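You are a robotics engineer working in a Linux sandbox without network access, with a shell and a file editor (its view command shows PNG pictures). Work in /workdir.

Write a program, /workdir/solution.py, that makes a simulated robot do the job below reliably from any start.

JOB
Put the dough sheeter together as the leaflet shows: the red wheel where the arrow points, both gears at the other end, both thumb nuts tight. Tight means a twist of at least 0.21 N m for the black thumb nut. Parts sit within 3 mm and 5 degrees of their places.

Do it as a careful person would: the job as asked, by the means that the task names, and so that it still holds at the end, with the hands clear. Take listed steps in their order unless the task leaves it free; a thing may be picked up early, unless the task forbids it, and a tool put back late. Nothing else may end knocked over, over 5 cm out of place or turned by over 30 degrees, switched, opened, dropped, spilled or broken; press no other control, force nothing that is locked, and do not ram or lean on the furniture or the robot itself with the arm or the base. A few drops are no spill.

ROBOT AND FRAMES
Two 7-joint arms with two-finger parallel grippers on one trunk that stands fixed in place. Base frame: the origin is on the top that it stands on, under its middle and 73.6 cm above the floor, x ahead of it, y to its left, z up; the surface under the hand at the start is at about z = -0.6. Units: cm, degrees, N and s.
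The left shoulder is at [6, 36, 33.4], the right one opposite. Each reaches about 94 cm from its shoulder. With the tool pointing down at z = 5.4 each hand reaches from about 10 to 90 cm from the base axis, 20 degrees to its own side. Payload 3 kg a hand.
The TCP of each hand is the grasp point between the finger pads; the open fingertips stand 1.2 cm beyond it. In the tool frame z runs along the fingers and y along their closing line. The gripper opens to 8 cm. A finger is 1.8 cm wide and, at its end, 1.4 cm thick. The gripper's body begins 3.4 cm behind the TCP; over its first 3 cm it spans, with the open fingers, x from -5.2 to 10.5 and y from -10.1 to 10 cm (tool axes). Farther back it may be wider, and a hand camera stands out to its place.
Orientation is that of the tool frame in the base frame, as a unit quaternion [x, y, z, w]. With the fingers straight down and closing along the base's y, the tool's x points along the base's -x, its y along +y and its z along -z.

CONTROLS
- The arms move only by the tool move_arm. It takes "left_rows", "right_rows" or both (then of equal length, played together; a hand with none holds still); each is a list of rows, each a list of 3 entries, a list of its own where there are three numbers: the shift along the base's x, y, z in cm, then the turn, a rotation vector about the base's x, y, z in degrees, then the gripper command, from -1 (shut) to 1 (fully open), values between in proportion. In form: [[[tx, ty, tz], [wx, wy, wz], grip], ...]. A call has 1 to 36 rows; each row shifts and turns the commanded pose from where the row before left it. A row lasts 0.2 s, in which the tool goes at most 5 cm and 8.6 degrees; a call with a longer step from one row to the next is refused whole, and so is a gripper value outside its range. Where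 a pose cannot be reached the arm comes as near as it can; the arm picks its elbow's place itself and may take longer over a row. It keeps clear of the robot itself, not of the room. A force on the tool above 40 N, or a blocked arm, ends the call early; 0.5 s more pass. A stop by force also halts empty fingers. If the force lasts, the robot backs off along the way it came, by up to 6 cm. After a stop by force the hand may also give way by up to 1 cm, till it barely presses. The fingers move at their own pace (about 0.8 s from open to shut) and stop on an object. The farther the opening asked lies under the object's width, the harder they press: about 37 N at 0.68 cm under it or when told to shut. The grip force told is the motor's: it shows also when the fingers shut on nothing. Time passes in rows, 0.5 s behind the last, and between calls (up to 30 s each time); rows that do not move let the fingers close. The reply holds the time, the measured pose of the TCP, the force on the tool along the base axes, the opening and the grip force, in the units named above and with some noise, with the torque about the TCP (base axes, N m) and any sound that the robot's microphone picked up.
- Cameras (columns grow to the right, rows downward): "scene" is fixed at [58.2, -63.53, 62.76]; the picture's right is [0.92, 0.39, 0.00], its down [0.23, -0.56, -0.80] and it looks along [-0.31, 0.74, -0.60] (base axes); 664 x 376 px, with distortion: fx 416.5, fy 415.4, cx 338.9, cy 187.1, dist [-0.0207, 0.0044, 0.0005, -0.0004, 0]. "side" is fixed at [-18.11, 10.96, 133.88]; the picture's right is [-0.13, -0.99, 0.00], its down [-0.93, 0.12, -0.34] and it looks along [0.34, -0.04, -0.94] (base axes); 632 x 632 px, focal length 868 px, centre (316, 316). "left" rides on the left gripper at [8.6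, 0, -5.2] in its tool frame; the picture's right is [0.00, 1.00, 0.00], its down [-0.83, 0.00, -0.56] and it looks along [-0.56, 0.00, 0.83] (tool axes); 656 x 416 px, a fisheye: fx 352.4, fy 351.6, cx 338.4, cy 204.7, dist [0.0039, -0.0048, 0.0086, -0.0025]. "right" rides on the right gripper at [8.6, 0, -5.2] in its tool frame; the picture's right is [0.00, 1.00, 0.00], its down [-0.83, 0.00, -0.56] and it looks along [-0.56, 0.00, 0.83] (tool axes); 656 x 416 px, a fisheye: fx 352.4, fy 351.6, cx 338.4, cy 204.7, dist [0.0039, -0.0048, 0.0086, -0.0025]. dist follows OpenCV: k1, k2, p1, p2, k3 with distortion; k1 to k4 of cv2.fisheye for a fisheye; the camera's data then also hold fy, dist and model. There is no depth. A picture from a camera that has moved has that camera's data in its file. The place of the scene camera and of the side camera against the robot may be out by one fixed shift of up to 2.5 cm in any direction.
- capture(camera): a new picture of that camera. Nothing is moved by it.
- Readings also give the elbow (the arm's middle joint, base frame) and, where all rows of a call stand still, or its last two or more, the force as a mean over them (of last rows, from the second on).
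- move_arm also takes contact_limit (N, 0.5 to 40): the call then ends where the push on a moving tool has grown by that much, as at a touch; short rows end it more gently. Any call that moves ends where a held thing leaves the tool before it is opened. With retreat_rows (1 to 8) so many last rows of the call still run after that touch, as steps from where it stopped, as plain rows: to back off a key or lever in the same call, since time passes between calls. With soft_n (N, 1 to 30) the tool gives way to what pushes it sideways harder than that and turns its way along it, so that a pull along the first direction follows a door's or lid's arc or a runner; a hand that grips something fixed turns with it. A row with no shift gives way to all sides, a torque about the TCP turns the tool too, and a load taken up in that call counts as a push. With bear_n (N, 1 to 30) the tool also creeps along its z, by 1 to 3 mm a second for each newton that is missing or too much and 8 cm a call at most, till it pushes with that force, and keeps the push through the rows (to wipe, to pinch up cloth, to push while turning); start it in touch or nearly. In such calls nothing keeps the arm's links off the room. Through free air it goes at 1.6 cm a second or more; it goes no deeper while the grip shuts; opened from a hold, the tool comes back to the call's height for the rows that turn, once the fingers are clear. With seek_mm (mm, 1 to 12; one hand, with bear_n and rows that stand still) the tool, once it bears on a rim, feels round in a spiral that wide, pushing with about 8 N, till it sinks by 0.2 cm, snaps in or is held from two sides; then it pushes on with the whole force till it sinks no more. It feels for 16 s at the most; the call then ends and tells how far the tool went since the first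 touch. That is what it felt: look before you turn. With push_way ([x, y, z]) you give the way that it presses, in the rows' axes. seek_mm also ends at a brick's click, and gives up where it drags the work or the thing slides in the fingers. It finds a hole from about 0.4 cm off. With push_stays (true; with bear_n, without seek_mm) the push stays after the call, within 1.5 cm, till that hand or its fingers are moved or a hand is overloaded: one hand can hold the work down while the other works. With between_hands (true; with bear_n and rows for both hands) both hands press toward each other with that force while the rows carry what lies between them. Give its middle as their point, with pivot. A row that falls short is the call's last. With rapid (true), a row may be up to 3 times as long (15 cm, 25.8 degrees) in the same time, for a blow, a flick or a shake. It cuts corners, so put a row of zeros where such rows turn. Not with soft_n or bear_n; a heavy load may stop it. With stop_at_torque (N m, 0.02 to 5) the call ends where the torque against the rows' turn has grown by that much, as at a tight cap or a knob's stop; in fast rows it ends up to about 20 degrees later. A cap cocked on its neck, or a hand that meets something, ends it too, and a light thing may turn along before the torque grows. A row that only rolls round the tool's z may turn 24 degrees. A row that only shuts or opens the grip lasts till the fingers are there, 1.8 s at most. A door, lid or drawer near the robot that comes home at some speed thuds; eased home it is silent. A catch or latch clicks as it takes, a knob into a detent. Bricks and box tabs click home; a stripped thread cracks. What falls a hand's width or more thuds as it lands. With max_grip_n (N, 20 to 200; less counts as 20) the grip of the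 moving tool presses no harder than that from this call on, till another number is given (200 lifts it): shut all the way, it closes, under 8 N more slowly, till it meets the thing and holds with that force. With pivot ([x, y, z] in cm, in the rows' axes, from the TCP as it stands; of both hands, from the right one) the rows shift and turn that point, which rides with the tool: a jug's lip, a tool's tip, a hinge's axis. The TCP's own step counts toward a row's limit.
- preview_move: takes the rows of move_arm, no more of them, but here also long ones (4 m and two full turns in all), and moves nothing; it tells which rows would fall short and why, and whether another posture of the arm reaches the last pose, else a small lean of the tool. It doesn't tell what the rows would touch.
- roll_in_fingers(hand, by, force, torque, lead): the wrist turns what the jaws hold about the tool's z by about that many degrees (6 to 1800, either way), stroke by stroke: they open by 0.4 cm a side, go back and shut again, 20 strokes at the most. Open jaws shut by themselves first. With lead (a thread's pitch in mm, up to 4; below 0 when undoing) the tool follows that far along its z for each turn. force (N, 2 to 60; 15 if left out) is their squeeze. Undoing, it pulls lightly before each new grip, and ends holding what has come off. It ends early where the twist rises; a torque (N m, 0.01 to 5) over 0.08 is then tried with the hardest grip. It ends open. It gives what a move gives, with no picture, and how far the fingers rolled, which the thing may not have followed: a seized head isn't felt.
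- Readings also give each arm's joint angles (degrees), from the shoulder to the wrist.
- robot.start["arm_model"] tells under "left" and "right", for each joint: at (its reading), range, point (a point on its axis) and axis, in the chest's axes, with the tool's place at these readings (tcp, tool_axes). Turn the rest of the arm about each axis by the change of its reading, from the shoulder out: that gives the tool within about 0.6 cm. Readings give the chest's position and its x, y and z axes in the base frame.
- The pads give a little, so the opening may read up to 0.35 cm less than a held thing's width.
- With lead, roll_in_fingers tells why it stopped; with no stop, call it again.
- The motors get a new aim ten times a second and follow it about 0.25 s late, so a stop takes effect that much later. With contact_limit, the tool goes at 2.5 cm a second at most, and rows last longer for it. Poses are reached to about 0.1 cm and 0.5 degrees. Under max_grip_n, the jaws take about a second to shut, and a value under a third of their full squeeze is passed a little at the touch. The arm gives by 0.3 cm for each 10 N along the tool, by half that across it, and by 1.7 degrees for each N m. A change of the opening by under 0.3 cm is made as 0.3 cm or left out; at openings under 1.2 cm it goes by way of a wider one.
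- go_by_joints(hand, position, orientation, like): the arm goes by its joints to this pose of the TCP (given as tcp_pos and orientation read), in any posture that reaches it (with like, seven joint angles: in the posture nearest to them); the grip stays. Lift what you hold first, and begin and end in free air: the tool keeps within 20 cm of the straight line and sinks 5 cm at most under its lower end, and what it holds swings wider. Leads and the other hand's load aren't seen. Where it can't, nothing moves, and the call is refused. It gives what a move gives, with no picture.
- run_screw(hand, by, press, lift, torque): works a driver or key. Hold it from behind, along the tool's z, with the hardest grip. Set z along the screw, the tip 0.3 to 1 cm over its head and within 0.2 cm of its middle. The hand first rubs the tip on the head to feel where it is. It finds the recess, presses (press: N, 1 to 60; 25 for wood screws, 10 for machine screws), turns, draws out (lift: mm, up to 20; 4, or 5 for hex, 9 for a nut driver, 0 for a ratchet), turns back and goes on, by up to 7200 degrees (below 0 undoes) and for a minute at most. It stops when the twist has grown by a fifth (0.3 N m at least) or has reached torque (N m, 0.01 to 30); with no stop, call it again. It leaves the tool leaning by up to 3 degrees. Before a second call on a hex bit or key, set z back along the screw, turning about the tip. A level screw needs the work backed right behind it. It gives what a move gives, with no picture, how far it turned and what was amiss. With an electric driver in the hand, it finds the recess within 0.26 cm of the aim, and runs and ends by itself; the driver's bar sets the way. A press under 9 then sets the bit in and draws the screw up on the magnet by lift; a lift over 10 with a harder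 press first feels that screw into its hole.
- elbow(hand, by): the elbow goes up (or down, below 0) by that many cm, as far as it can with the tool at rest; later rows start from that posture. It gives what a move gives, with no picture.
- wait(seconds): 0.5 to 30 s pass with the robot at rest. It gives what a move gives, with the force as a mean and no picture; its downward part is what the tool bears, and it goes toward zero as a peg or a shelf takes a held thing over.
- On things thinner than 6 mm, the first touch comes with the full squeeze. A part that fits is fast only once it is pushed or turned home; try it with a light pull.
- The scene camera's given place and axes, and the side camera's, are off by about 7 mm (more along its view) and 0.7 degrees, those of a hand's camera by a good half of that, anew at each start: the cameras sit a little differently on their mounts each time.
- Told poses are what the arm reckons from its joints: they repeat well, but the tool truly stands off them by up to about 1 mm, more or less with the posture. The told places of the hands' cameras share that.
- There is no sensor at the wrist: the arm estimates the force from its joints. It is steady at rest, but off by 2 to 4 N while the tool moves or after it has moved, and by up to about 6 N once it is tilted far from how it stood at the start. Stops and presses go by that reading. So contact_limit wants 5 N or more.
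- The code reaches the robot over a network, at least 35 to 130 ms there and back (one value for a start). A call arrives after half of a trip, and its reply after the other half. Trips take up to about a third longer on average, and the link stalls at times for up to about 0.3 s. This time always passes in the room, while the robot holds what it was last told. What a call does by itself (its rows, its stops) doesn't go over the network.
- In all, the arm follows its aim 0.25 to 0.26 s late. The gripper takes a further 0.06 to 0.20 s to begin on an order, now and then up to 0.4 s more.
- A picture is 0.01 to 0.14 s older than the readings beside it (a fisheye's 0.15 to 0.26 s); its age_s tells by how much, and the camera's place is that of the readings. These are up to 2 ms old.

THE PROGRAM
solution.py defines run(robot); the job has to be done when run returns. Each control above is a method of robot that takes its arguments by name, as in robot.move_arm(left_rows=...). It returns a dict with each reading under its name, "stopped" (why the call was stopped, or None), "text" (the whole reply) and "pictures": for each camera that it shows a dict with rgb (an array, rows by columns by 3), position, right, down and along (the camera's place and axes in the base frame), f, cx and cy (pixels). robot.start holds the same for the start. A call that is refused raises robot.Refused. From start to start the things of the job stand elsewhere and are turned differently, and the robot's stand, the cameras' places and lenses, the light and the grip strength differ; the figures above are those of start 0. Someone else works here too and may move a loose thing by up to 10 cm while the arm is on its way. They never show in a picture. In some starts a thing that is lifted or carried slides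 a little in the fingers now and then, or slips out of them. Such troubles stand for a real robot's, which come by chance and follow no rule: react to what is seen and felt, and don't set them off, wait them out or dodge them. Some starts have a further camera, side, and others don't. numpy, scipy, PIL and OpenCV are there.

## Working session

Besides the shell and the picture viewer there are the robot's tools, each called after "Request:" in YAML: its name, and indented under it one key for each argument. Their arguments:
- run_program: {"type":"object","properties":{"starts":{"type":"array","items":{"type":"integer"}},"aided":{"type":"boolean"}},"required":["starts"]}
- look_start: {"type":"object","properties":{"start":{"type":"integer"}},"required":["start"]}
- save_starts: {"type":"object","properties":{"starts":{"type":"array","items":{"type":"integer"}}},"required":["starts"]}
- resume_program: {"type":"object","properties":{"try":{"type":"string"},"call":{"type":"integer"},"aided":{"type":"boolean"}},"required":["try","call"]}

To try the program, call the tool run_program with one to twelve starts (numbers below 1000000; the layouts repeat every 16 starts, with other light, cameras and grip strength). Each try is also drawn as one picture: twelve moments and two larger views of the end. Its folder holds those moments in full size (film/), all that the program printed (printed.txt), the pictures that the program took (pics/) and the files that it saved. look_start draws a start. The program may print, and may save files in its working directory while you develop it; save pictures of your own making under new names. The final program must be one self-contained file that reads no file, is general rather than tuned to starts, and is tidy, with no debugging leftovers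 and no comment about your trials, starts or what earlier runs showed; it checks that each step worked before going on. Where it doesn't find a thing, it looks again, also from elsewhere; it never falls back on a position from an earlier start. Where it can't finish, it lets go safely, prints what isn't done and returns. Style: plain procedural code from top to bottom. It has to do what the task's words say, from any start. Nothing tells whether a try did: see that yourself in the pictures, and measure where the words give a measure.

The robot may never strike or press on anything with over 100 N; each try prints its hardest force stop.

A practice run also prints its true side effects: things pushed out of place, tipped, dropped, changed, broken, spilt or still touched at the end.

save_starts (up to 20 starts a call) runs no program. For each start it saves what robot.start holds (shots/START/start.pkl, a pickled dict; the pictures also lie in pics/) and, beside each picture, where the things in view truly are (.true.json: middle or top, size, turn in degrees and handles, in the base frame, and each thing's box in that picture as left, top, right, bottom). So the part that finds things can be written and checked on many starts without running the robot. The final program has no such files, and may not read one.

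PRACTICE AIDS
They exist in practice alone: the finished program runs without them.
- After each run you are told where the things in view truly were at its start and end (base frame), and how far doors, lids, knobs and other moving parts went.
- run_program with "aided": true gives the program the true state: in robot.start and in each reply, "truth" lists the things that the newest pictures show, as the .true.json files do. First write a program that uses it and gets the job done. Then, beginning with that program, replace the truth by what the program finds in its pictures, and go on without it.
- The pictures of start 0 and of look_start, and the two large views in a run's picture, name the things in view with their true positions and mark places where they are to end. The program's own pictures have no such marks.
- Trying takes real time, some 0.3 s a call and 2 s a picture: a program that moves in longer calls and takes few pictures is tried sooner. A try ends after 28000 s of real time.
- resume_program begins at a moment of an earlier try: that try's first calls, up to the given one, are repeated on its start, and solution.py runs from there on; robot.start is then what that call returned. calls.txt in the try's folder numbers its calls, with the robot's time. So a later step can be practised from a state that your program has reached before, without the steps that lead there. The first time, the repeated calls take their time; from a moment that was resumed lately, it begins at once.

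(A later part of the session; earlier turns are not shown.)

```bash
cd /workdir && cat src/a_head.py src/b_models.py src/c_edges.py
```

```text
"""Assembles the dough sheeter with two arms and their hand cameras.

Lengths are cm, angles degrees unless named otherwise. A pose is a 4 x 4 matrix.
"""
import cv2
import numpy as np
from scipy.spatial import cKDTree
from scipy.spatial.distance import cdist
from scipy.spatial.transform import Rotation

HANDS = ('left', 'right')
OTHER = {'left': 'right', 'right': 'left'}
X, Y, Z = np.eye(3)
DOWN = np.diag([-1.0, 1.0, -1.0])


# ---------------------------------------------------------------- poses

def turn(axis, degrees):
    """Rotation matrix about an axis."""
    axis = np.asarray(axis, float)
    return cv2.Rodrigues(axis / np.linalg.norm(axis) * np.radians(degrees))[0]


def pose(place=(0, 0, 0), axes=None):
    matrix = np.eye(4)
    matrix[:3, 3] = place
    if axes is not None:
        matrix[:3, :3] = axes
    return matrix


def nudge(six):
    """Pose from a shift and a rotation vector in degrees."""
    return pose(six[:3], cv2.Rodrigues(np.radians(six[3:6]))[0])


def inverse(matrix):
    return pose(-matrix[:3, :3].T @ matrix[:3, 3], matrix[:3, :3].T)


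def apply(matrix, points):
    return np.asarray(points, float) @ matrix[:3, :3].T + matrix[:3, 3]


def shifted(matrix, by):
    return pose(matrix[:3, 3] + by, matrix[:3, :3])


def rotation_vector(axes):
    return np.degrees(Rotation.from_matrix(axes).as_rotvec())


def angle_between(first, second):
    cosine = (np.trace(first[:3, :3].T @ second[:3, :3]) - 1) / 2
    return np.degrees(np.arccos(np.clip(cosine, -1, 1)))


def distance(first, second):
    return np.linalg.norm(first[:3, 3] - second[:3, 3])


def unit(vector):
    return vector / np.maximum(np.linalg.norm(vector, axis=-1, keepdims=True), 1e-9)


def heading(vector):
    return np.degrees(np.arctan2(vector[1], vector[0]))


def slant(vector):
    """How far a direction is from straight up."""
    return np.degrees(np.arccos(np.clip(vector[2], -1, 1)))


def wrapped(degrees):
    return (degrees + 180) % 360 - 180


# ---------------------------------------------------------------- shapes
# A solid is a row: kind, middle, half sizes, and how much x and y taper upwards. The sheeter's parts are given at a nominal
# size; the one scale that they share is measured on the frame.

BOX, ROD_X, ROD_Z, HOLE = range(4)
SIGNS = (-1, 1)


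def box(middle, half, taper=(0, 0)):
    return [BOX, *middle, *half, *taper]


def rod_x(start, end, radius, z=0.0):
    return [ROD_X, (start + end) / 2, 0, z, (end - start) / 2, radius, radius, 0, 0]


def rod_z(x, y, foot, top, radius, kind=ROD_Z):
    return [kind, x, y, (foot + top) / 2, radius, radius, (top - foot) / 2, 0, 0]


def pillar(x, y, foot, top, half_x, half_y, taper=(0, 0)):
    return box((x, y, (foot + top) / 2), (half_x, half_y, (top - foot) / 2), taper)


def bevelled(x, half, height, taper):
    """A box whose top and foot are drawn in over a height."""
    flat = half[2] - height
    return [pillar(x, 0, -flat, flat, *half[:2]), pillar(x, 0, flat, half[2], *half[:2], taper),
            pillar(x, 0, -half[2], -flat, *np.subtract(half[:2], taper), np.negative(taper))]


def model(solids, spacing):
    return {'solids': np.array(solids, float), 'spacing': spacing}


def parts_board(half_length, half_width):
    return model([pillar(0, 0, 0, 1.0, half_length, half_width)]
                 + [pillar(a * 4.95, half_width - 4.8, 1.0, 1.85, 0.6, 3.1) for a in SIGNS], 0.4)


# The frame's x runs along the rollers towards the wheel, z = 0 is the table.
UPRIGHT_X, STUD_Y, PIN_X, PIN_Y = 7.27, 2.07, 3.53, 6.05
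BASE_TOP, SLOT_FLOOR, PIN_POST_TOP, PIN_TOP, UPRIGHT_TOP, STUD_TOP = 0.78, 4.42, 6.76, 7.42, 13.02, 15.1
BRIDGE_THICKNESS = 0.78
CORNERS = [(a, b) for a in SIGNS for b in SIGNS]
ROLLER = [rod_x(-5.98, 5.98, 2.01), rod_x(-6.22, 6.22, 1.31), rod_x(-9.48, -8.64, 2.18)]
MODELS = {
    'frame': model(
        [pillar(0, 0, 0, BASE_TOP, 10.0, 8.5)]
        + [pillar(a * UPRIGHT_X, 0, BASE_TOP, SLOT_FLOOR, 0.79, 1.06) for a in SIGNS]
        + [rod_z(a * UPRIGHT_X, a * STUD_Y, UPRIGHT_TOP, STUD_TOP, 0.39) for a in SIGNS]
        + [pillar(a * UPRIGHT_X, b * 2.085, BASE_TOP, 12.7, 0.79, 1.025) for a, b in CORNERS]
        + [pillar(a * UPRIGHT_X, b * 2.085, 12.7, UPRIGHT_TOP, 0.79, 1.025, (0.18, 0.18)) for a, b in CORNERS]
        + [pillar(a * PIN_X, b * PIN_Y, BASE_TOP, PIN_POST_TOP, 0.84, 1.15) for a, b in CORNERS]
        + [rod_z(a * PIN_X, b * PIN_Y, PIN_POST_TOP, PIN_TOP, 0.3) for a, b in CORNERS]
        + [rod_z(a * 8.55, b * 7.07, BASE_TOP, 0.92, 0.51) for a, b in CORNERS], 0.5),
    'wheel roller': model(ROLLER + [rod_x(-8.64, 8.68, 1.0), rod_x(8.68, 9.88, 3.43)], 0.3),
    'plain roller': model(ROLLER + [rod_x(-8.64, 8.06, 1.0)], 0.3),
    'block': model(bevelled(0, (0.85, 1.01, 1.1), 0.14, (0, 0.12))
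                   + [solid for a in SIGNS for solid in bevelled(a * 0.995, (0.14, 1.4, 0.67), 0.16, (0.045, 0))], 0.25),
    'bridge': model([pillar(0, 0, 0, BRIDGE_THICKNESS, 8.52, 2.94), pillar(0, 0, BRIDGE_THICKNESS, 2.68, 3.36, 0.69)]
                    + [rod_z(a * UPRIGHT_X, a * STUD_Y, 0, BRIDGE_THICKNESS, 0.45, HOLE) for a in SIGNS], 0.3),
    'nut': model([rod_z(0, 0, -0.35, 0.72, 1.43), rod_z(0, 0, -0.75, -0.35, 0.9),
                  rod_z(0, 0, -0.75, 0.72, 0.39, HOLE)], 0.15),
    'plate': model([pillar(0, 0, 0, 0.58, 5.16, 2.83)] + [pillar(a * 5.415, 0, 0, 2.35, 0.255, 2.83) for a in SIGNS]
                   + [rod_z(a * PIN_X, 0, 0, 0.58, 0.42, HOLE) for a in SIGNS], 0.25),
    'rest': model([pillar(0, 0, 0, 1.0, 9.62, 8.01)] + [pillar(a * 7.3, b * 4.56, 1.0, 3.95, 0.58, 1.9) for a, b in CORNERS]
                  + [pillar(a * 7.3, b * 4.56 + c * 1.5, 3.95, 5.15, 0.58, 0.4) for a, b in CORNERS for c in SIGNS], 0.4),
}
STANDS = ('frame', 'board', 'rest')
SHEET = model([box((0, 0, -0.1), (20.45, 15.3, 0.1))], 1.0)
LEAFLET = model([box((0, 0, -7), (20.9, 15.6, 7))], 0.8)
LEAFLET_LEAN = 57.5
WHEEL_SWEEP = np.array([rod_x(8.85, 9.7, 3.58), rod_x(9.9, 12.3, 3.2)])

# The hand in the tool's axes, and the robot's fixed parts in the base frame.
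CAMERA_AXES = turn(Y, -34.23) @ turn(Z, 90)
NOMINAL_MOUNT = pose((8.55, 0, -5.1), CAMERA_AXES)
HAND_BODY = [
    (pose(), np.array([pillar(0, 0, -5.2, -3.4, 1.9, 10.05), pillar(0, 0, -7.4, -5.2, 2.55, 10.2),
                       pillar(0, 0, -10.8, -7.4, 3.15, 10.4), pillar(0, 0, -14.6, -10.8, 2.4, 10.2),
                       pillar(-4.1, 0, -8.6, -4.45, 1.1, 1.65), rod_z(0, 0, -19, -10.7, 4.5)])),
    (pose((9.1, 0, -6.45), CAMERA_AXES), np.array([box((0, 0, 0), (1.3, 1.3, 1.35))])),
    (pose((5.7, 0, -8.4), turn(Y, -29)), np.array([box((0, 0, 0), (3.6, 0.55, 0.6))]))]
ROBOT_FIXED = [
    (pose(), np.array([rod_z(0, 0, -1, 6, 5.1), pillar(-2.3, 0, 6, 11.5, 10.1, 2.8)]
                      + [pillar(3, a * 36, -1, 0, 13, 10) for a in SIGNS]
                      + [pillar(-1.5, a * 36, 0, 9, 8.2, 9.4) for a in SIGNS]
                      + [rod_z(6, a * 36, 0, 14, 7.3) for a in SIGNS])),
    (pose((0.3, 0, 11), turn(Y, -11.5)), np.array([rod_z(0, 0, 0, 75, 2.0), pillar(1, 0, 70, 90, 8, 8)]))]
# The robot keeps its hands this far from the arms' feet.
KEEP_CLEAR = [(pose(), np.array([rod_z(7.1, a * 35, 0, 18, 9.1) for a in SIGNS]))]


def finger_solids(opening):
    return np.array([pillar(0, a * (opening / 2 + (inner + outer) / 2), back, tip, half, (outer - inner) / 2)
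                     for a in SIGNS for back, tip, inner, outer, half in (
                         (-0.2, 1.2, 0, 1.42, 0.9), (-1.4, -0.2, 0, 1.95, 0.95), (-3.4, -1.4, 0.2, 2.6, 1.05))])


def surface_points(solids, spacing):
    """Points all over the solids' faces."""
    found = []
    for solid in solids[solids[:, 0] != HOLE]:
        lines = [np.linspace(-1, 1, int(np.ceil(2 * half / spacing)) + 1) for half in solid[4:7]]
        spots = np.stack(np.meshgrid(*lines, indexing='ij'), -1).reshape(-1, 3)
        spots = spots[np.abs(spots).max(1) == 1]
        if solid[0] != BOX:
            across = [1, 2] if solid[0] == ROD_X else [0, 1]
            spots[:, across] = unit(spots[:, across]) * np.abs(spots[:, across]).max(1, keepdims=True)
        found.append(solid_points(solid[None], np.zeros(len(spots), int), spots))
    points = np.concatenate(found)
    return points[inside_distance(solids, points) > -0.02]


# ---------------------------------------------------------------- cameras and edge fitting

def project(lens, points):
    """Pixels of points given in the axes of a fisheye camera."""
    radius = np.maximum(np.hypot(points[..., 0], points[..., 1]), 1e-9)
    angle = np.arctan2(radius, points[..., 2])
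    square = angle * angle
    k = lens['dist']
    spread = angle * (1 + square * (k[0] + square * (k[1] + square * (k[2] + square * k[3])))) / radius
    return points[..., :2] * spread[..., None] * lens['f'] + lens['centre']


def pixel_rays(lens, pixels):
    """Unit rays, in the camera's axes, through pixels."""
    flat = (np.asarray(pixels, float) - lens['centre']) / lens['f']
    spread = np.maximum(np.linalg.norm(flat, axis=-1), 1e-9)
    angle, k = spread, lens['dist']
    for _ in range(4):
        square = angle * angle
        angle = spread / (1 + square * (k[0] + square * (k[1] + square * (k[2] + square * k[3]))))
    return np.concatenate([flat * (np.sin(angle) / spread)[..., None], np.cos(angle)[..., None]], -1)


def inside_distance(solids, points):
    """Signed distance from each point to the nearest of the solids."""
    solids = solids[solids[:, 0] != HOLE]
    offset = np.abs(points[:, None, :] - solids[:, 1:4])
    over = offset - solids[:, 4:7]
    over[..., :2] += np.minimum(solids[:, 7:9], 0)
    for kind, (first, second) in ((ROD_X, (1, 2)), (ROD_Z, (0, 1))):
        rods = solids[:, 0] == kind
        if rods.any():
            radial = np.hypot(offset[:, rods, first], offset[:, rods, second])
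            over[:, rods, first] = radial - solids[rods, 4 + first]
            over[:, rods, second] = -1e3
    outside = np.sqrt((np.maximum(over, 0) ** 2).sum(-1))
    return (outside + np.minimum(over.max(-1), 0)).min(1)


def hidden(solids, eye, points, shrink=0.04):
    """Which points the solids hide from an eye, all in the solids' own axes."""
    solids = solids[solids[:, 0] != HOLE]
    start = eye - solids[:, 1:4]
    way = (points - eye)[:, None, :] + 1e-9
    half = solids[:, 4:7] - shrink
    half[:, :2] -= np.maximum(solids[:, 7:9], 0)
    first, second = (-half - start) / way, (half - start) / way
    enter, leave = np.minimum(first, second).max(-1), np.maximum(first, second).min(-1)
    for kind, across in ((ROD_X, [1, 2]), (ROD_Z, [0, 1])):
        rods = solids[:, 0] == kind
        if rods.any():
            origin, direction = start[rods][:, across], way[:, :, across]
            a = (direction ** 2).sum(-1)
            b = (direction * origin).sum(-1)
            root = b * b - a * ((origin ** 2).sum(-1) - half[rods, across[0]] ** 2)
            reach = np.sqrt(np.maximum(root, 0))
            enter[:, rods] = np.maximum(enter[:, rods], (-b - reach) / a)
            leave[:, rods] = np.where(root > 0, np.minimum(leave[:, rods], (-b + reach) / a), -1)
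    return ((enter < leave) & (enter < 1) & (leave > 0)).any(1)


def solid_points(solids, owner, spots):
    """Points given as shares of their solids' half sizes."""
    half = solids[owner, 4:7].copy()
    half[:, :2] -= solids[owner, 7:9] * (spots[:, 2:3] + 1) / 2
    return solids[owner, 1:4] + half * spots


def crease_spots(solids, spacing):
    """Samples of the sharp edges: owning solid, spot, and a second spot further along the edge."""
    rows = []
    for index, solid in enumerate(solids):
        if solid[0] == BOX:
            for axis in range(3):
                count = max(2, int(round(2 * solid[4 + axis] / spacing)))
                for first in (-1, 1):
                    for second in (-1, 1):
                        for share in (np.arange(count) + 0.5) / count * 2 - 1:
                            spot = np.roll([share, first, second], axis)
                            rows.append([index, *spot, *(spot + 0.01 * np.eye(3)[axis])])
        else:
            axis = 0 if solid[0] == ROD_X else 2
            count = max(12, int(2 * np.pi * solid[5] / spacing))
            for end in (-1, 1):
                for angle in np.arange(count) * 2 * np.pi / count:
                    rows.append([index, *np.roll([end, np.cos(angle), np.sin(angle)], axis),
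                                 *np.roll([end, np.cos(angle + 0.01), np.sin(angle + 0.01)], axis)])
    rows = np.array(rows)
    owner, spots, ahead = rows[:, 0].astype(int), rows[:, 1:4], rows[:, 4:7]
    points = solid_points(solids, owner, spots)
    along = unit(solid_points(solids, owner, ahead) - points)
    side = unit(np.cross(along, np.where(np.abs(along[:, 2:3]) > 0.9, X, Z) + 1e-6))
    side = np.where((solids[owner, :1] == ROD_X), X, side)
    other = np.cross(along, side)
    filled = sum(inside_distance(solids, points + 0.03 * (a * side + b * other)) < 0
                 for a in (-1, 1) for b in (-1, 1))
    bevel = ((solids[owner, 7:9] != 0) & (np.abs(spots[:, :2]) == 1)).any(1)
    sharp = (filled % 2 == 1) | bevel | (solids[owner, 0] == HOLE)
    return owner[sharp], spots[sharp], ahead[sharp]


def outline_spots(model, eye):
    """The sharp edges plus the flanks of the round solids as an eye sees them."""
    solids = model['solids']
    if 'creases' not in model:
        model['creases'] = crease_spots(solids, model['spacing'])
    owner, spots, ahead = ([part] for part in model['creases'])
    for index in np.flatnonzero((solids[:, 0] == ROD_X) | (solids[:, 0] == ROD_Z)):
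        axis = 0 if solids[index, 0] == ROD_X else 2
        _, a, b = np.roll(eye - solids[index, 1:4], -axis)
        count = int(round(2 * solids[index, 4 + axis] / model['spacing']))
        if count == 0 or np.hypot(a, b) <= solids[index, 5]:
            continue
        shares = (np.arange(count) + 0.5) / count * 2 - 1
        for sign in (-1, 1):
            angle = np.arctan2(b, a) + sign * np.arccos(solids[index, 5] / np.hypot(a, b))
            flank = np.roll(np.c_[shares, np.tile([np.cos(angle), np.sin(angle)], (count, 1))], axis, 1)
            owner.append(np.full(count, index))
            spots.append(flank)
            ahead.append(flank + 0.01 * np.eye(3)[axis])
    return np.concatenate(owner), np.concatenate(spots), np.concatenate(ahead)


def visible_edges(view, model, seen, scale, screens):
    """Edge samples that show in a view; seen and the screens' poses are in the camera's axes."""
    solids = model['solids']
    eye = inverse(seen)[:3, 3] / scale
    owner, spots, ahead = outline_spots(model, eye)
    points = solid_points(solids, owner, spots)
    in_camera = apply(seen, points * scale)
    pixels = project(view['lens'], in_camera)
    step = project(view['lens'], apply(seen, solid_points(solids, owner, ahead) * scale)) - pixels
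    height, width = view['image'].shape[:2]
    good = (in_camera[:, 2] > 1) & (pixels > 5).all(1) & (pixels < [width - 6, height - 6]).all(1)
    good[good] = ~hidden(solids, eye, points[good] + 0.03 * unit(eye - points[good]))
    good &= (solids[owner, 0] != HOLE) | (spots[:, 2] * (eye[2] - solids[owner, 3]) > 0)
    for screen, screen_seen, screen_scale in screens:
        back = inverse(screen_seen)
        good[good] = ~hidden(screen, back[:3, 3] / screen_scale, apply(back, in_camera[good]) / screen_scale)
    along = unit(step[good])
    return {'points': points[good], 'pixels': pixels[good], 'normal': np.c_[-along[:, 1], along[:, 0]],
            'owner': owner[good], 'spots': spots[good]}


def sample(image, pixels):
    pixels = pixels.astype(np.float32)
    return cv2.remap(image, pixels[..., 0], pixels[..., 1], cv2.INTER_LINEAR, borderMode=cv2.BORDER_REPLICATE)


def edge_candidates(view, edges, reach):
    """For each sample the offsets along its normal of the strongest colour steps, with their strengths."""
    steps = np.arange(-reach - 1.5, reach + 1.6, 0.5)
    normal = edges['normal']
    along = np.c_[normal[:, 1], -normal[:, 0]]
    line = edges['pixels'][:, None] + steps[None, :, None] * normal[:, None]
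    profile = sum(sample(view['image'], line + side * along[:, None]) for side in (-1.3, 0, 1.3)) / 3
    slope = np.linalg.norm(profile[:, 4:] - profile[:, :-4], axis=-1)
    before, here, after = slope[:, :-2], slope[:, 1:-1], slope[:, 2:]
    peaks = np.where((here >= before) & (here > after), here, 0)
    offsets = steps[3:-3] + 0.25 * (before - after) / np.minimum(before - 2 * here + after, -1e-6)
    best = np.argsort(-peaks, 1)[:, :4]
    rows = np.arange(len(peaks))[:, None]
    strength = np.clip((peaks[rows, best] - view['grain']) / (peaks[rows, best] + 2 * view['grain']), 0, 1)
    return np.where(strength > 0, offsets[rows, best], 1e3), strength


def fit_edges(sights, place, start, spread, reaches=(8, 5, 3, 2)):
    """Fits models to the edges in pictures.

    sights: (view, model, screens) each. place(values) gives for each sight the model's pose in the
    camera's axes and its scale. start and spread are the prior of the values.
    Returns the values, the share of edges that were found, and the values' covariance.
    """
    start, spread = np.asarray(start, float), np.asarray(spread, float)
    values, share, normal_matrix = start.copy(), 0.0, np.diag(spread ** -2.0)

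    def offsets_of(found, at):
        placed = place(at)
        return np.concatenate([
            ((project(sights[index][0]['lens'], apply(placed[index][0], edges['points'] * placed[index][1]))
              - edges['pixels']) * edges['normal']).sum(1) for index, edges in found])

    for reach in reaches:
        found = [(index, visible_edges(view, model, seen, scale, screens))
                 for index, ((view, model, screens), (seen, scale)) in enumerate(zip(sights, place(values)))]
        found = [(index, edges) for index, edges in found if len(edges['points'])]
        if not found:
            return values, 0.0, np.linalg.inv(normal_matrix)
        candidates = [edge_candidates(sights[index][0], edges, reach) for index, edges in found]
        offsets, strength = (np.concatenate(part) for part in zip(*candidates))
        slope = np.array([offsets_of(found, values + step) / 1e-3 for step in np.eye(len(values)) * 1e-3]).T
        change = np.zeros(len(values))
        for width in np.geomspace(reach * 0.6, max(0.6, reach * 0.2), 6):
            miss = offsets - (slope @ change)[:, None]
            pull = strength * np.exp(-0.5 * (miss / width) ** 2)
            pull = pull / (pull.sum(1, keepdims=True) + 0.15) * strength / max(width, 1.0) ** 2
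            weight = pull.sum(1)
            normal_matrix = slope.T @ (slope * weight[:, None]) + np.diag(spread ** -2.0)
            change += np.linalg.solve(normal_matrix,
                                      slope.T @ (pull * miss).sum(1) + (start - values - change) / spread ** 2)
        miss = offsets - (slope @ change)[:, None]
        share = float(np.mean((np.sqrt(strength) * np.exp(-0.5 * (miss / 0.8) ** 2)).max(1)))
        values = values + change
    return values, share, np.linalg.inv(normal_matrix)


def make_view(picture, hand, mount, opening):
    """A hand camera's picture made ready for fitting; tool is the hand's pose when it was taken."""
    told = pose(picture['position'], np.c_[picture['right'], picture['down'], picture['along']])
    told[:3, :3] = Rotation.from_matrix(told[:3, :3]).as_matrix()
    image = cv2.GaussianBlur(np.log(picture['rgb'].astype(np.float32) + 30), (0, 0), 0.6)
    steps = np.linalg.norm(image[:, 2:] - image[:, :-2], axis=-1)
    lens = {'f': np.array([picture['f'], picture['fy']]), 'dist': np.asarray(picture['dist']),
            'centre': np.array([picture['cx'], picture['cy']])}
    return {'hand': hand, 'rgb': picture['rgb'], 'image': image, 'lens': lens, 'opening': opening,
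            'tool': told @ inverse(mount), 'grain': max(0.012, 1.3 * float(np.median(steps)))}
```

```bash
cd /workdir && cat src/d_arm.py src/e_motion.py
```

```text
# ---------------------------------------------------------------- arm kinematics

def make_arm(start, hand):
    """Joint axes and a cover of spheres (link, middle, radius) from the robot's own description."""
    told = start['arm_model'][hand]
    chest = np.array(start['chest position'], float)
    point, axis = np.array(told['point']) + chest, unit(np.array(told['axis']))
    tool = pose(told['tcp'] + chest, Rotation.from_matrix(np.array(told['tool_axes']).T).as_matrix())
    shoulder, upper, elbow, wrist = point[1], point[2], point[3], point[4]
    fore = axis[4] * np.sign((wrist - elbow) @ axis[4])
    spheres = [(0, shoulder - Z * drop, 6.2) for drop in (7, 13, 19)]
    spheres += [(1, shoulder + (upper - shoulder) * share, 6.2) for share in (0.25, 0.45, 0.65, 0.85)]
    spheres += [(3, wrist - fore * back, 6.0) for back in (38, 32, 26, 20)]
    spheres += [(4, wrist, 5.8)]
    for a in SIGNS:
        spheres += [(0, shoulder + a * 6.5 * axis[1], 6.5), (2, elbow + a * 5.5 * axis[3], 6.2),
                    (4, wrist + a * 7.5 * axis[5], 5.0)]
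        spheres += [(4, wrist - fore * back + a * aside * axis[5], 4.0) for back, aside in ((7, 8.5), (14, 6.5))]
    spheres += [(5, apply(tool, (0, 0, -back)), 5.2) for back in (18, 24)]
    link, middle, radius = (np.array(column) for column in zip(*spheres))
    cross = np.array([np.cross(np.eye(3), way) for way in axis])
    return {'at': np.array(told['at']), 'range': np.array(told['range']), 'point': point, 'axis': axis,
            'cross': cross, 'tool': tool, 'link': link, 'middle': middle, 'radius': radius}


def link_motions(arm, joints):
    """For rows of joint angles, how each link is turned and shifted from the described posture."""
    angle = np.radians(joints - arm['at'])[:, :, None, None]
    single = np.eye(3) + np.sin(angle) * arm['cross'] + (1 - np.cos(angle)) * (arm['cross'] @ arm['cross'])
    offset = arm['point'] - (single @ arm['point'][:, :, None])[..., 0]
    turns, shifts = [single[:, 0]], [offset[:, 0]]
    for joint in range(1, 7):
        shifts.append(shifts[-1] + (turns[-1] @ offset[:, joint, :, None])[..., 0])
        turns.append(turns[-1] @ single[:, joint])
    return np.stack(turns, 1), np.stack(shifts, 1)


def tool_poses(arm, turns, shifts):
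    poses = np.tile(np.eye(4), (len(turns), 1, 1))
    poses[:, :3, :3], poses[:, :3, 3] = turns[:, 6], shifts[:, 6]
    return poses @ arm['tool']


def sphere_middles(arm, turns, shifts):
    return (turns[:, arm['link']] @ arm['middle'][:, :, None])[..., 0] + shifts[:, arm['link']]


def solve_joints(arm, joints, targets, rounds, frozen=None):
    """Damped least squares towards the target poses; gives the joints and whether each got there."""
    joints = np.array(joints, float)
    for index in range(rounds + 1):
        turns, shifts = link_motions(arm, joints)
        poses = tool_poses(arm, turns, shifts)
        swing = Rotation.from_matrix(targets[..., :3, :3] @ poses[:, :3, :3].transpose(0, 2, 1)).as_rotvec()
        error = np.c_[targets[..., :3, 3] - poses[:, :3, 3], 25 * swing]
        size = np.linalg.norm(error, axis=1)
        if index == rounds or size.max() < 0.01:
            return joints, size < 0.08
        axes = (turns @ arm['axis'][:, :, None])[..., 0]
        points = (turns @ arm['point'][:, :, None])[..., 0] + shifts
        slope = np.concatenate([np.cross(axes, poses[:, None, :3, 3] - points), 25 * axes], 2)
        if frozen is not None:
            slope[:, frozen] = 0
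        error *= np.minimum(1, 12 / np.maximum(size, 1e-9))[:, None]
        damping = (0.2 + np.minimum(size, 10))[:, None, None] * np.eye(6)
        step = slope @ np.linalg.solve(slope.transpose(0, 2, 1) @ slope + damping, error[:, :, None])
        joints = np.clip(joints + np.degrees(step[..., 0]), *arm['range'].T)


def bearing_and_roll(arm, tool):
    """The first and last joint's angles for a tool pose, roughly, with the elbow straight up."""
    inward = np.sign(arm['axis'][0][2])
    bearing = inward * heading(tool[:3, 3] - arm['point'][0])
    return bearing, wrapped(bearing - inward * heading(-tool[:3, 0]) + 45) - 45


def postures(arm, targets):
    """Postures with differently swung elbows that put the tool at the targets, with each one's target."""
    seeds, which = [], []
    for index, target in enumerate(targets):
        bearing, roll = bearing_and_roll(arm, target)
        for swing in (0, -20, 20, -40, 40, -60, 60, -80, 80, -100, 100):
            for wrap in [0] if abs(roll + 45) < 110 else [0, -360 * np.sign(roll + 45)]:
                seeds.append([bearing - swing, -10, swing, 135, 0, 50, np.clip(roll + wrap, -200, 110)])
                which.append(index)
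    joints, reached = solve_joints(arm, seeds, np.array(targets)[which], 28, frozen=2)
    return joints[reached], np.array(which)[reached]


def limit_room(arm, joints):
    return np.minimum(joints - arm['range'][:, 0], arm['range'][:, 1] - joints).min(-1)


def between(first, second, step=3.0, step_angle=8.0):
    """Poses along the straight way from one pose to another, without the first."""
    swing = rotation_vector(second[:3, :3] @ first[:3, :3].T)
    count = int(max(1, np.ceil(distance(first, second) / step), np.ceil(np.linalg.norm(swing) / step_angle)))
    return [pose(first[:3, 3] + share * (second[:3, 3] - first[:3, 3]),
                 nudge(np.r_[0, 0, 0, swing * share])[:3, :3] @ first[:3, :3])
            for share in np.arange(1, count + 1) / count]




# ---------------------------------------------------------------- clearances

WAY_MARGIN = 2.0
JOINT_WEIGHTS = np.array([1, 1, 1, 1, 0.6, 0.6, 0.3])
PARKED = np.array([0, -25, 0, 110, 0, 80, 0.0])
OPEN_AIR = np.array([34, 0, 36])


def make_thing(kind, at, scale, shape=None):
    return {'kind': kind, 'model': shape or MODELS[kind], 'pose': at, 'scale': scale, 'placed': False, 'tries': 0}


def model_points(shape):
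    if 'points' not in shape:
        solids = np.r_[shape['solids'], WHEEL_SWEEP] if shape is MODELS['wheel roller'] else shape['solids']
        shape['points'] = surface_points(solids, shape['spacing'] * 1.2)
    return shape['points']


def thing_points(thing, at=None):
    return apply(thing['pose'] if at is None else at, model_points(thing['model']) * thing['scale'])


def thinned(points, spacing):
    return points[np.unique(np.round(points / spacing), axis=0, return_index=True)[1]]


def group_points(group, spacing):
    return thinned(np.concatenate([apply(at, surface_points(solids, spacing)) for at, solids in group]), spacing / 2)


def tool_now(job, hand):
    reply = job['reply']
    return pose(reply[hand + '_tcp_pos'], Rotation.from_quat(reply[hand + '_orientation']).as_matrix())


def joints_now(job, hand):
    return np.array(job['reply'][hand + '_joint angles'], float)


def opening_now(job, hand):
    return job['reply'][hand + '_gripper_width']


def held_by(job, hand):
    return job['held'] if job['held'] and job['held']['hand'] == hand else None


def hand_cover(job, hand):
    """Coarse points on a hand and on what it holds, in the tool's axes."""
    points = [job['hand points'], surface_points(finger_solids(opening_now(job, hand)), 2.5)]
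    held = held_by(job, hand)
    if held:
        points.append(thinned(thing_points(held['thing'], held['seat']), 1.2))
    return np.concatenate(points)


def lying_things(job, without=()):
    gone = [*without, job['held']['thing']] if job['held'] else without
    return [thing for thing in job['things'] if not any(thing is other for other in gone)]


def surroundings(job, hand, without=()):
    """Points on all that an arm has to keep clear of."""
    other = OTHER[hand]
    arm = job['arms'][other]
    middles = sphere_middles(arm, *link_motions(arm, joints_now(job, other)[None]))[0]
    ball = unit(surface_points(np.array([box((0, 0, 0), (1, 1, 1))], float), 0.4))
    points = np.concatenate([job['robot points'], apply(tool_now(job, other), hand_cover(job, other)),
                             (middles[:, None] + (arm['radius'][:, None, None] + 0.5) * ball).reshape(-1, 3)]
                            + [thing_points(thing) for thing in lying_things(job, without)])
    return {'points': points, 'tree': cKDTree(points, balanced_tree=False), 'cover': hand_cover(job, hand),
            'arm': job['arms'][hand]}


def wall_room(job, points):
    """How far points are from the table and the walls."""
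    return (job['bounds'][:, 3] - points @ job['bounds'][:, :3].T).min(-1)


def arm_room(job, hand, joints, scene, with_hand=True):
    """For rows of joint angles, the least gap to the surroundings and to the arm's own foot."""
    arm = job['arms'][hand]
    turns, shifts = link_motions(arm, joints)
    middles, radii, link = sphere_middles(arm, turns, shifts), arm['radius'], arm['link']
    gaps = np.minimum(scene['tree'].query(middles[:, link > 0], distance_upper_bound=14)[0],
                      wall_room(job, middles[:, link > 0])) - radii[link > 0]
    tools = tool_poses(arm, turns, shifts)
    cover = scene['cover'] @ tools[:, :3, :3].transpose(0, 2, 1) + tools[:, None, :3, 3]
    room = np.minimum(gaps.min(1), 6)
    for row in range(len(joints)):
        wrist = cdist(middles[row, link >= 4], middles[row, link <= 1]) - radii[link >= 4, None] - radii[link <= 1]
        own = cdist(cover[row], middles[row, link <= 3]) - radii[link <= 3]
        room[row] = min(room[row], wrist.min() + 1, own.min())
    if with_hand:
        gaps = np.minimum(scene['tree'].query(cover, distance_upper_bound=7)[0] - 0.6, wall_room(job, cover))
        room = np.minimum(room, gaps.min(1))
    return room


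def make_gauge(group, low, high):
    """A table of the distances to a group of solids, in steps of a millimetre."""
    lines = [np.arange(first, last, 0.1) for first, last in zip(low, high)]
    layers = []
    for x in lines[0]:
        points = np.stack(np.meshgrid(x, lines[1], lines[2], indexing='ij'), -1).reshape(-1, 3)
        layers.append(np.min([inside_distance(solids, apply(inverse(at), points)) for at, solids in group], 0))
    return np.float32(low), np.array(layers, np.float32).reshape([len(line) for line in lines])


def read_gauge(gauge, x, y, z):
    low, table = gauge
    index = 0
    for values, first, size in zip((x, y, z), low, table.shape):
        index = index * size + np.clip((values - first) * 10 + 0.5, 0, size - 1).astype(np.int32)
    return table.ravel()[index]


def hand_room(job, points, tools, openings):
    """For each tool pose and opening, the least gap between the hand and the points, up to a centimetre."""
    tools, gaps = np.float32(tools), []
    points, halves = np.float32(points).T, np.broadcast_to(np.float32(openings) / 2, len(tools))
    for first in range(0, len(tools), 16):
        part = slice(first, first + 16)
        x, y, z = (tools[part, :3, :3].transpose(0, 2, 1) @ (points - tools[part, :3, 3:])).transpose(1, 0, 2)
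        y = np.abs(y)
        row, column = np.nonzero((x > -6.2) & (x < 12) & (y < 11.4) & (z > -20) & (z < 2.2))
        x, y, z = x[row, column], y[row, column], z[row, column]
        least = np.ones(len(halves[part]), np.float32)
        np.minimum.at(least, row, np.minimum(read_gauge(job['body gauge'], x, y, z),
                                             read_gauge(job['finger gauge'], x, y - halves[part][row], z)))
        gaps.append(least)
    return np.concatenate(gaps)


# ---------------------------------------------------------------- moving

def take_reply(job, hand, reply, aim=None):
    """Keeps a move's readings and the pose that the arm now aims at; tells whether it went through."""
    job['reply'] = reply
    now = tool_now(job, hand)
    aim = now if aim is None else aim
    through = not reply['stopped'] and distance(now, aim) < 0.7 and angle_between(now, aim) < 3
    debug_move(job, hand, through, aim)
    job['aim'][hand] = aim if through else now
    held = held_by(job, hand)
    if held:
        held['thing']['pose'] = now @ held['seat']
        if opening_now(job, hand) < 0.45 * held['opening'] or 'left the tool' in (reply['stopped'] or ''):
            raise InterruptedError('the ' + held['thing']['kind'] + ' slipped out of the fingers')
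    return through


def rows_to(job, hand, targets, step=4.0):
    rows, last = [], job['aim'][hand]
    for target in targets:
        for stage in between(last, target, step):
            swing = rotation_vector(stage[:3, :3] @ last[:3, :3].T)
            rows.append([(stage[:3, 3] - last[:3, 3]).tolist(), swing.tolist(), job['grip'][hand]])
            last = stage
    return rows


def glide(job, hand, *targets, step=4.0, **options):
    """Moves the tool in straight lines; tells whether it got there."""
    rows = rows_to(job, hand, targets, step)
    for first in range(0, len(rows), 36):
        part, aim = rows[first:first + 36], job['aim'][hand]
        for shift, swing, _ in part:
            aim = pose(aim[:3, 3] + shift, nudge(np.r_[shift, swing])[:3, :3] @ aim[:3, :3])
        if not take_reply(job, hand, job['robot'].move_arm(**{hand + '_rows': part}, **options), aim):
            return False
    return True


def set_opening(job, hand, opening, **options):
    job['grip'][hand] = float(np.clip(opening / 4 - 1, -1, 1))
    glide(job, hand, job['aim'][hand], **options)


def follow(arm, joints, targets):
    """The postures that an arm takes along a straight way of its tool, or None."""
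    way = []
    for target in targets:
        joints, reached = solve_joints(arm, [joints], target, 8)
        joints = joints[0]
        if not reached[0] or limit_room(arm, joints) < 1:
            return None
        way.append(joints)
    return np.array(way)


def tool_at(arm, joints):
    return tool_poses(arm, *link_motions(arm, np.array([joints], float)))[0]


def apart(first, second):
    """How far postures are from each other."""
    return (np.abs(second - first) * JOINT_WEIGHTS).max(-1)


def step_out(job, arm, joints, whim):
    """A posture with the tool a step higher and nearer to the open air; whim lets it stray from that."""
    at, chance = tool_at(arm, joints), job['chance']
    way = unit(Z * (at[2, 3] < OPEN_AIR[2]) + whim * (unit(OPEN_AIR - at[:3, 3]) + chance.normal(0, 0.8, 3)))
    swing = np.degrees(np.cross(Z, at[:3, 2])) * chance.uniform(0, 0.6) + Z * chance.normal(0, 20)
    target = pose(at[:3, 3] + way * (6 + whim * chance.uniform(-3, 6)), nudge(np.r_[0, 0, 0, whim * swing])[:3, :3] @ at[:3, :3])
    joints = solve_joints(arm, [joints + whim * chance.normal(0, 5, 7)], target, 8)[0][0]
    return np.clip(joints, *(arm['range'] + (4, -4)).T)


def find_route(job, hand, goal, scene):
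    """Postures between which an arm can go straight in its joints to a goal, or None.

    Branches grow out from both ends till two can be joined. Near a cramped end less room will do.
    """
    ends = np.array([joints_now(job, hand), goal])
    rooms = arm_room(job, hand, ends, scene)

    def is_clear(first, second):
        way = np.linspace(first, second, 2 + int(apart(first, second) / 2))
        need = np.minimum(WAY_MARGIN, (rooms + 0.06 * apart(way[:, None], ends)).min(1)) - 0.2
        return all((arm_room(job, hand, way[part::4], scene) >= need[part::4]).all() for part in range(min(4, len(way))))

    trees, route = [[[end]] for end in ends], list(ends) if is_clear(*ends) else None
    for attempt in range(0 if route else 240):
        own, others = trees[attempt % 2], trees[1 - attempt % 2]
        branch = own[-1] if attempt < 8 else own[int(len(own) * np.sqrt(job['chance'].random()))]
        tip = step_out(job, job['arms'][hand], branch[-1], float(attempt >= 8))
        if is_clear(branch[-1], tip):
            own.append(branch + [tip])
            nearest = sorted(others, key=lambda other: apart(other[-1], tip) - 12 * len(other))[:2]
            route = next((own[-1] + other[::-1] for other in nearest if is_clear(tip, other[-1])), None)
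            if route:
                route = route[::-1] if attempt % 2 else route
                break
    for index in range(len(route or ())):
        while index + 2 < len(route) and is_clear(route[index], route[index + 2]):
            del route[index + 1]
    return route


def hop(job, hand, first, second):
    """Goes from one posture to the next. A long or refused way is taken in halves, a short refused one in rows."""
    target = tool_at(job['arms'][hand], second)
    if apart(first, second) < 60:
        try:
            return take_reply(job, hand, job['robot'].go_by_joints(
                hand=hand, position=target[:3, 3].tolist(), like=second.tolist(),
                orientation=Rotation.from_matrix(target[:3, :3]).as_quat().tolist()), target)
        except job['robot'].Refused:
            debug('refused', hand, first, second, _sys.exc_info()[1])
            if apart(first, second) < 6:
                return glide(job, hand, target, step=2)
    return hop(job, hand, first, (first + second) / 2) and hop(job, hand, (first + second) / 2, second)


def travel(job, hand, goal, scene):
    """Takes an arm through free air to a posture; tells whether it got there."""
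    route = find_route(job, hand, goal, scene)
    debug_route(job, hand, goal, route)
    return bool(route) and all(hop(job, hand, *pair) for pair in zip(route, route[1:]))


def park(job, hand):
    if np.abs(joints_now(job, hand) - PARKED).max() < 12:
        return True
    return any(travel(job, hand, PARKED, surroundings(job, hand)) for _ in range(2))


def take_turn(job, hand):
    """Only one arm works at a time; the other waits high above its own side."""
    if not park(job, OTHER[hand]):
        raise RuntimeError('the ' + OTHER[hand] + ' arm finds no way out')


def posture_cost(arm, joints, near):
    """A posture is handy if it is near, plain, and far from the joints' ends and from a straight wrist."""
    return ((np.abs(joints - near) * JOINT_WEIGHTS).sum(-1) * 0.3 + np.abs(joints[..., [2, 4]]).sum(-1) * 0.3
            + np.maximum(0, 15 - limit_room(arm, joints)) * 4 + np.maximum(0, 20 - joints[..., 5]))


def clear_postures(job, hand, targets, scene, margin, with_hand=True, count=3):
    """The handiest postures with room that put the tool at one of the targets, with the target's index."""
    arm = job['arms'][hand]
    joints, which = postures(arm, targets)
    cost = posture_cost(arm, joints, joints_now(job, hand))
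    usable = (limit_room(arm, joints) > 3) & (np.abs(joints[:, 0]) < 125) & (np.abs(joints[:, 1] - 7) < 69)
    order = np.argsort(np.where(usable, cost, np.inf))[:usable.sum()]
    found = []
    for first in range(0, len(order), 12):
        part = order[first:first + 12]
        room = arm_room(job, hand, joints[part], scene, with_hand)
        found += [(cost[row] + 12 * max(0, 4 - gap), row) for row, gap in zip(part, room) if gap > margin]
        if len(found) >= count:
            break
    return [(joints[row], which[row]) for _, row in sorted(found)[:count]]


# ---------------------------------------------------------------- looking

def take_view(job, hand):
    picture = job['robot'].capture(camera=hand)['pictures'][hand]
    view = make_view(picture, hand, job['told mounts'][hand], opening_now(job, hand))
    keep_view(job, view, picture)
    return view


def camera_of(job, view):
    return view['tool'] @ job['mounts'][view['hand']]


def look_from(job, hand, eye, target, scene, steepest=70):
    """Takes a picture of a target from a place, if the arm can get its camera there."""
    along = unit(np.asarray(target, float) - eye)
    right = unit(np.cross(along, Z + 0.001 * X))
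    straight = pose(eye, np.c_[right, np.cross(along, right), along])
    targets = np.array([straight @ pose(axes=turn(Z, roll)) @ inverse(job['mounts'][hand]) for roll in range(0, 360, 30)])
    covers = scene['cover'][::3] @ targets[:, :3, :3].transpose(0, 2, 1) + targets[:, None, :3, 3]
    room = np.minimum(scene['tree'].query(covers, distance_upper_bound=4)[0], wall_room(job, covers)).min(1)
    targets = targets[(room > WAY_MARGIN) & (targets[:, 2, 2] < -np.cos(np.radians(steepest)))]
    if len(targets):
        for joints, _ in clear_postures(job, hand, targets, scene, WAY_MARGIN, count=2):
            if travel(job, hand, joints, scene):
                return take_view(job, hand)
    return None
```

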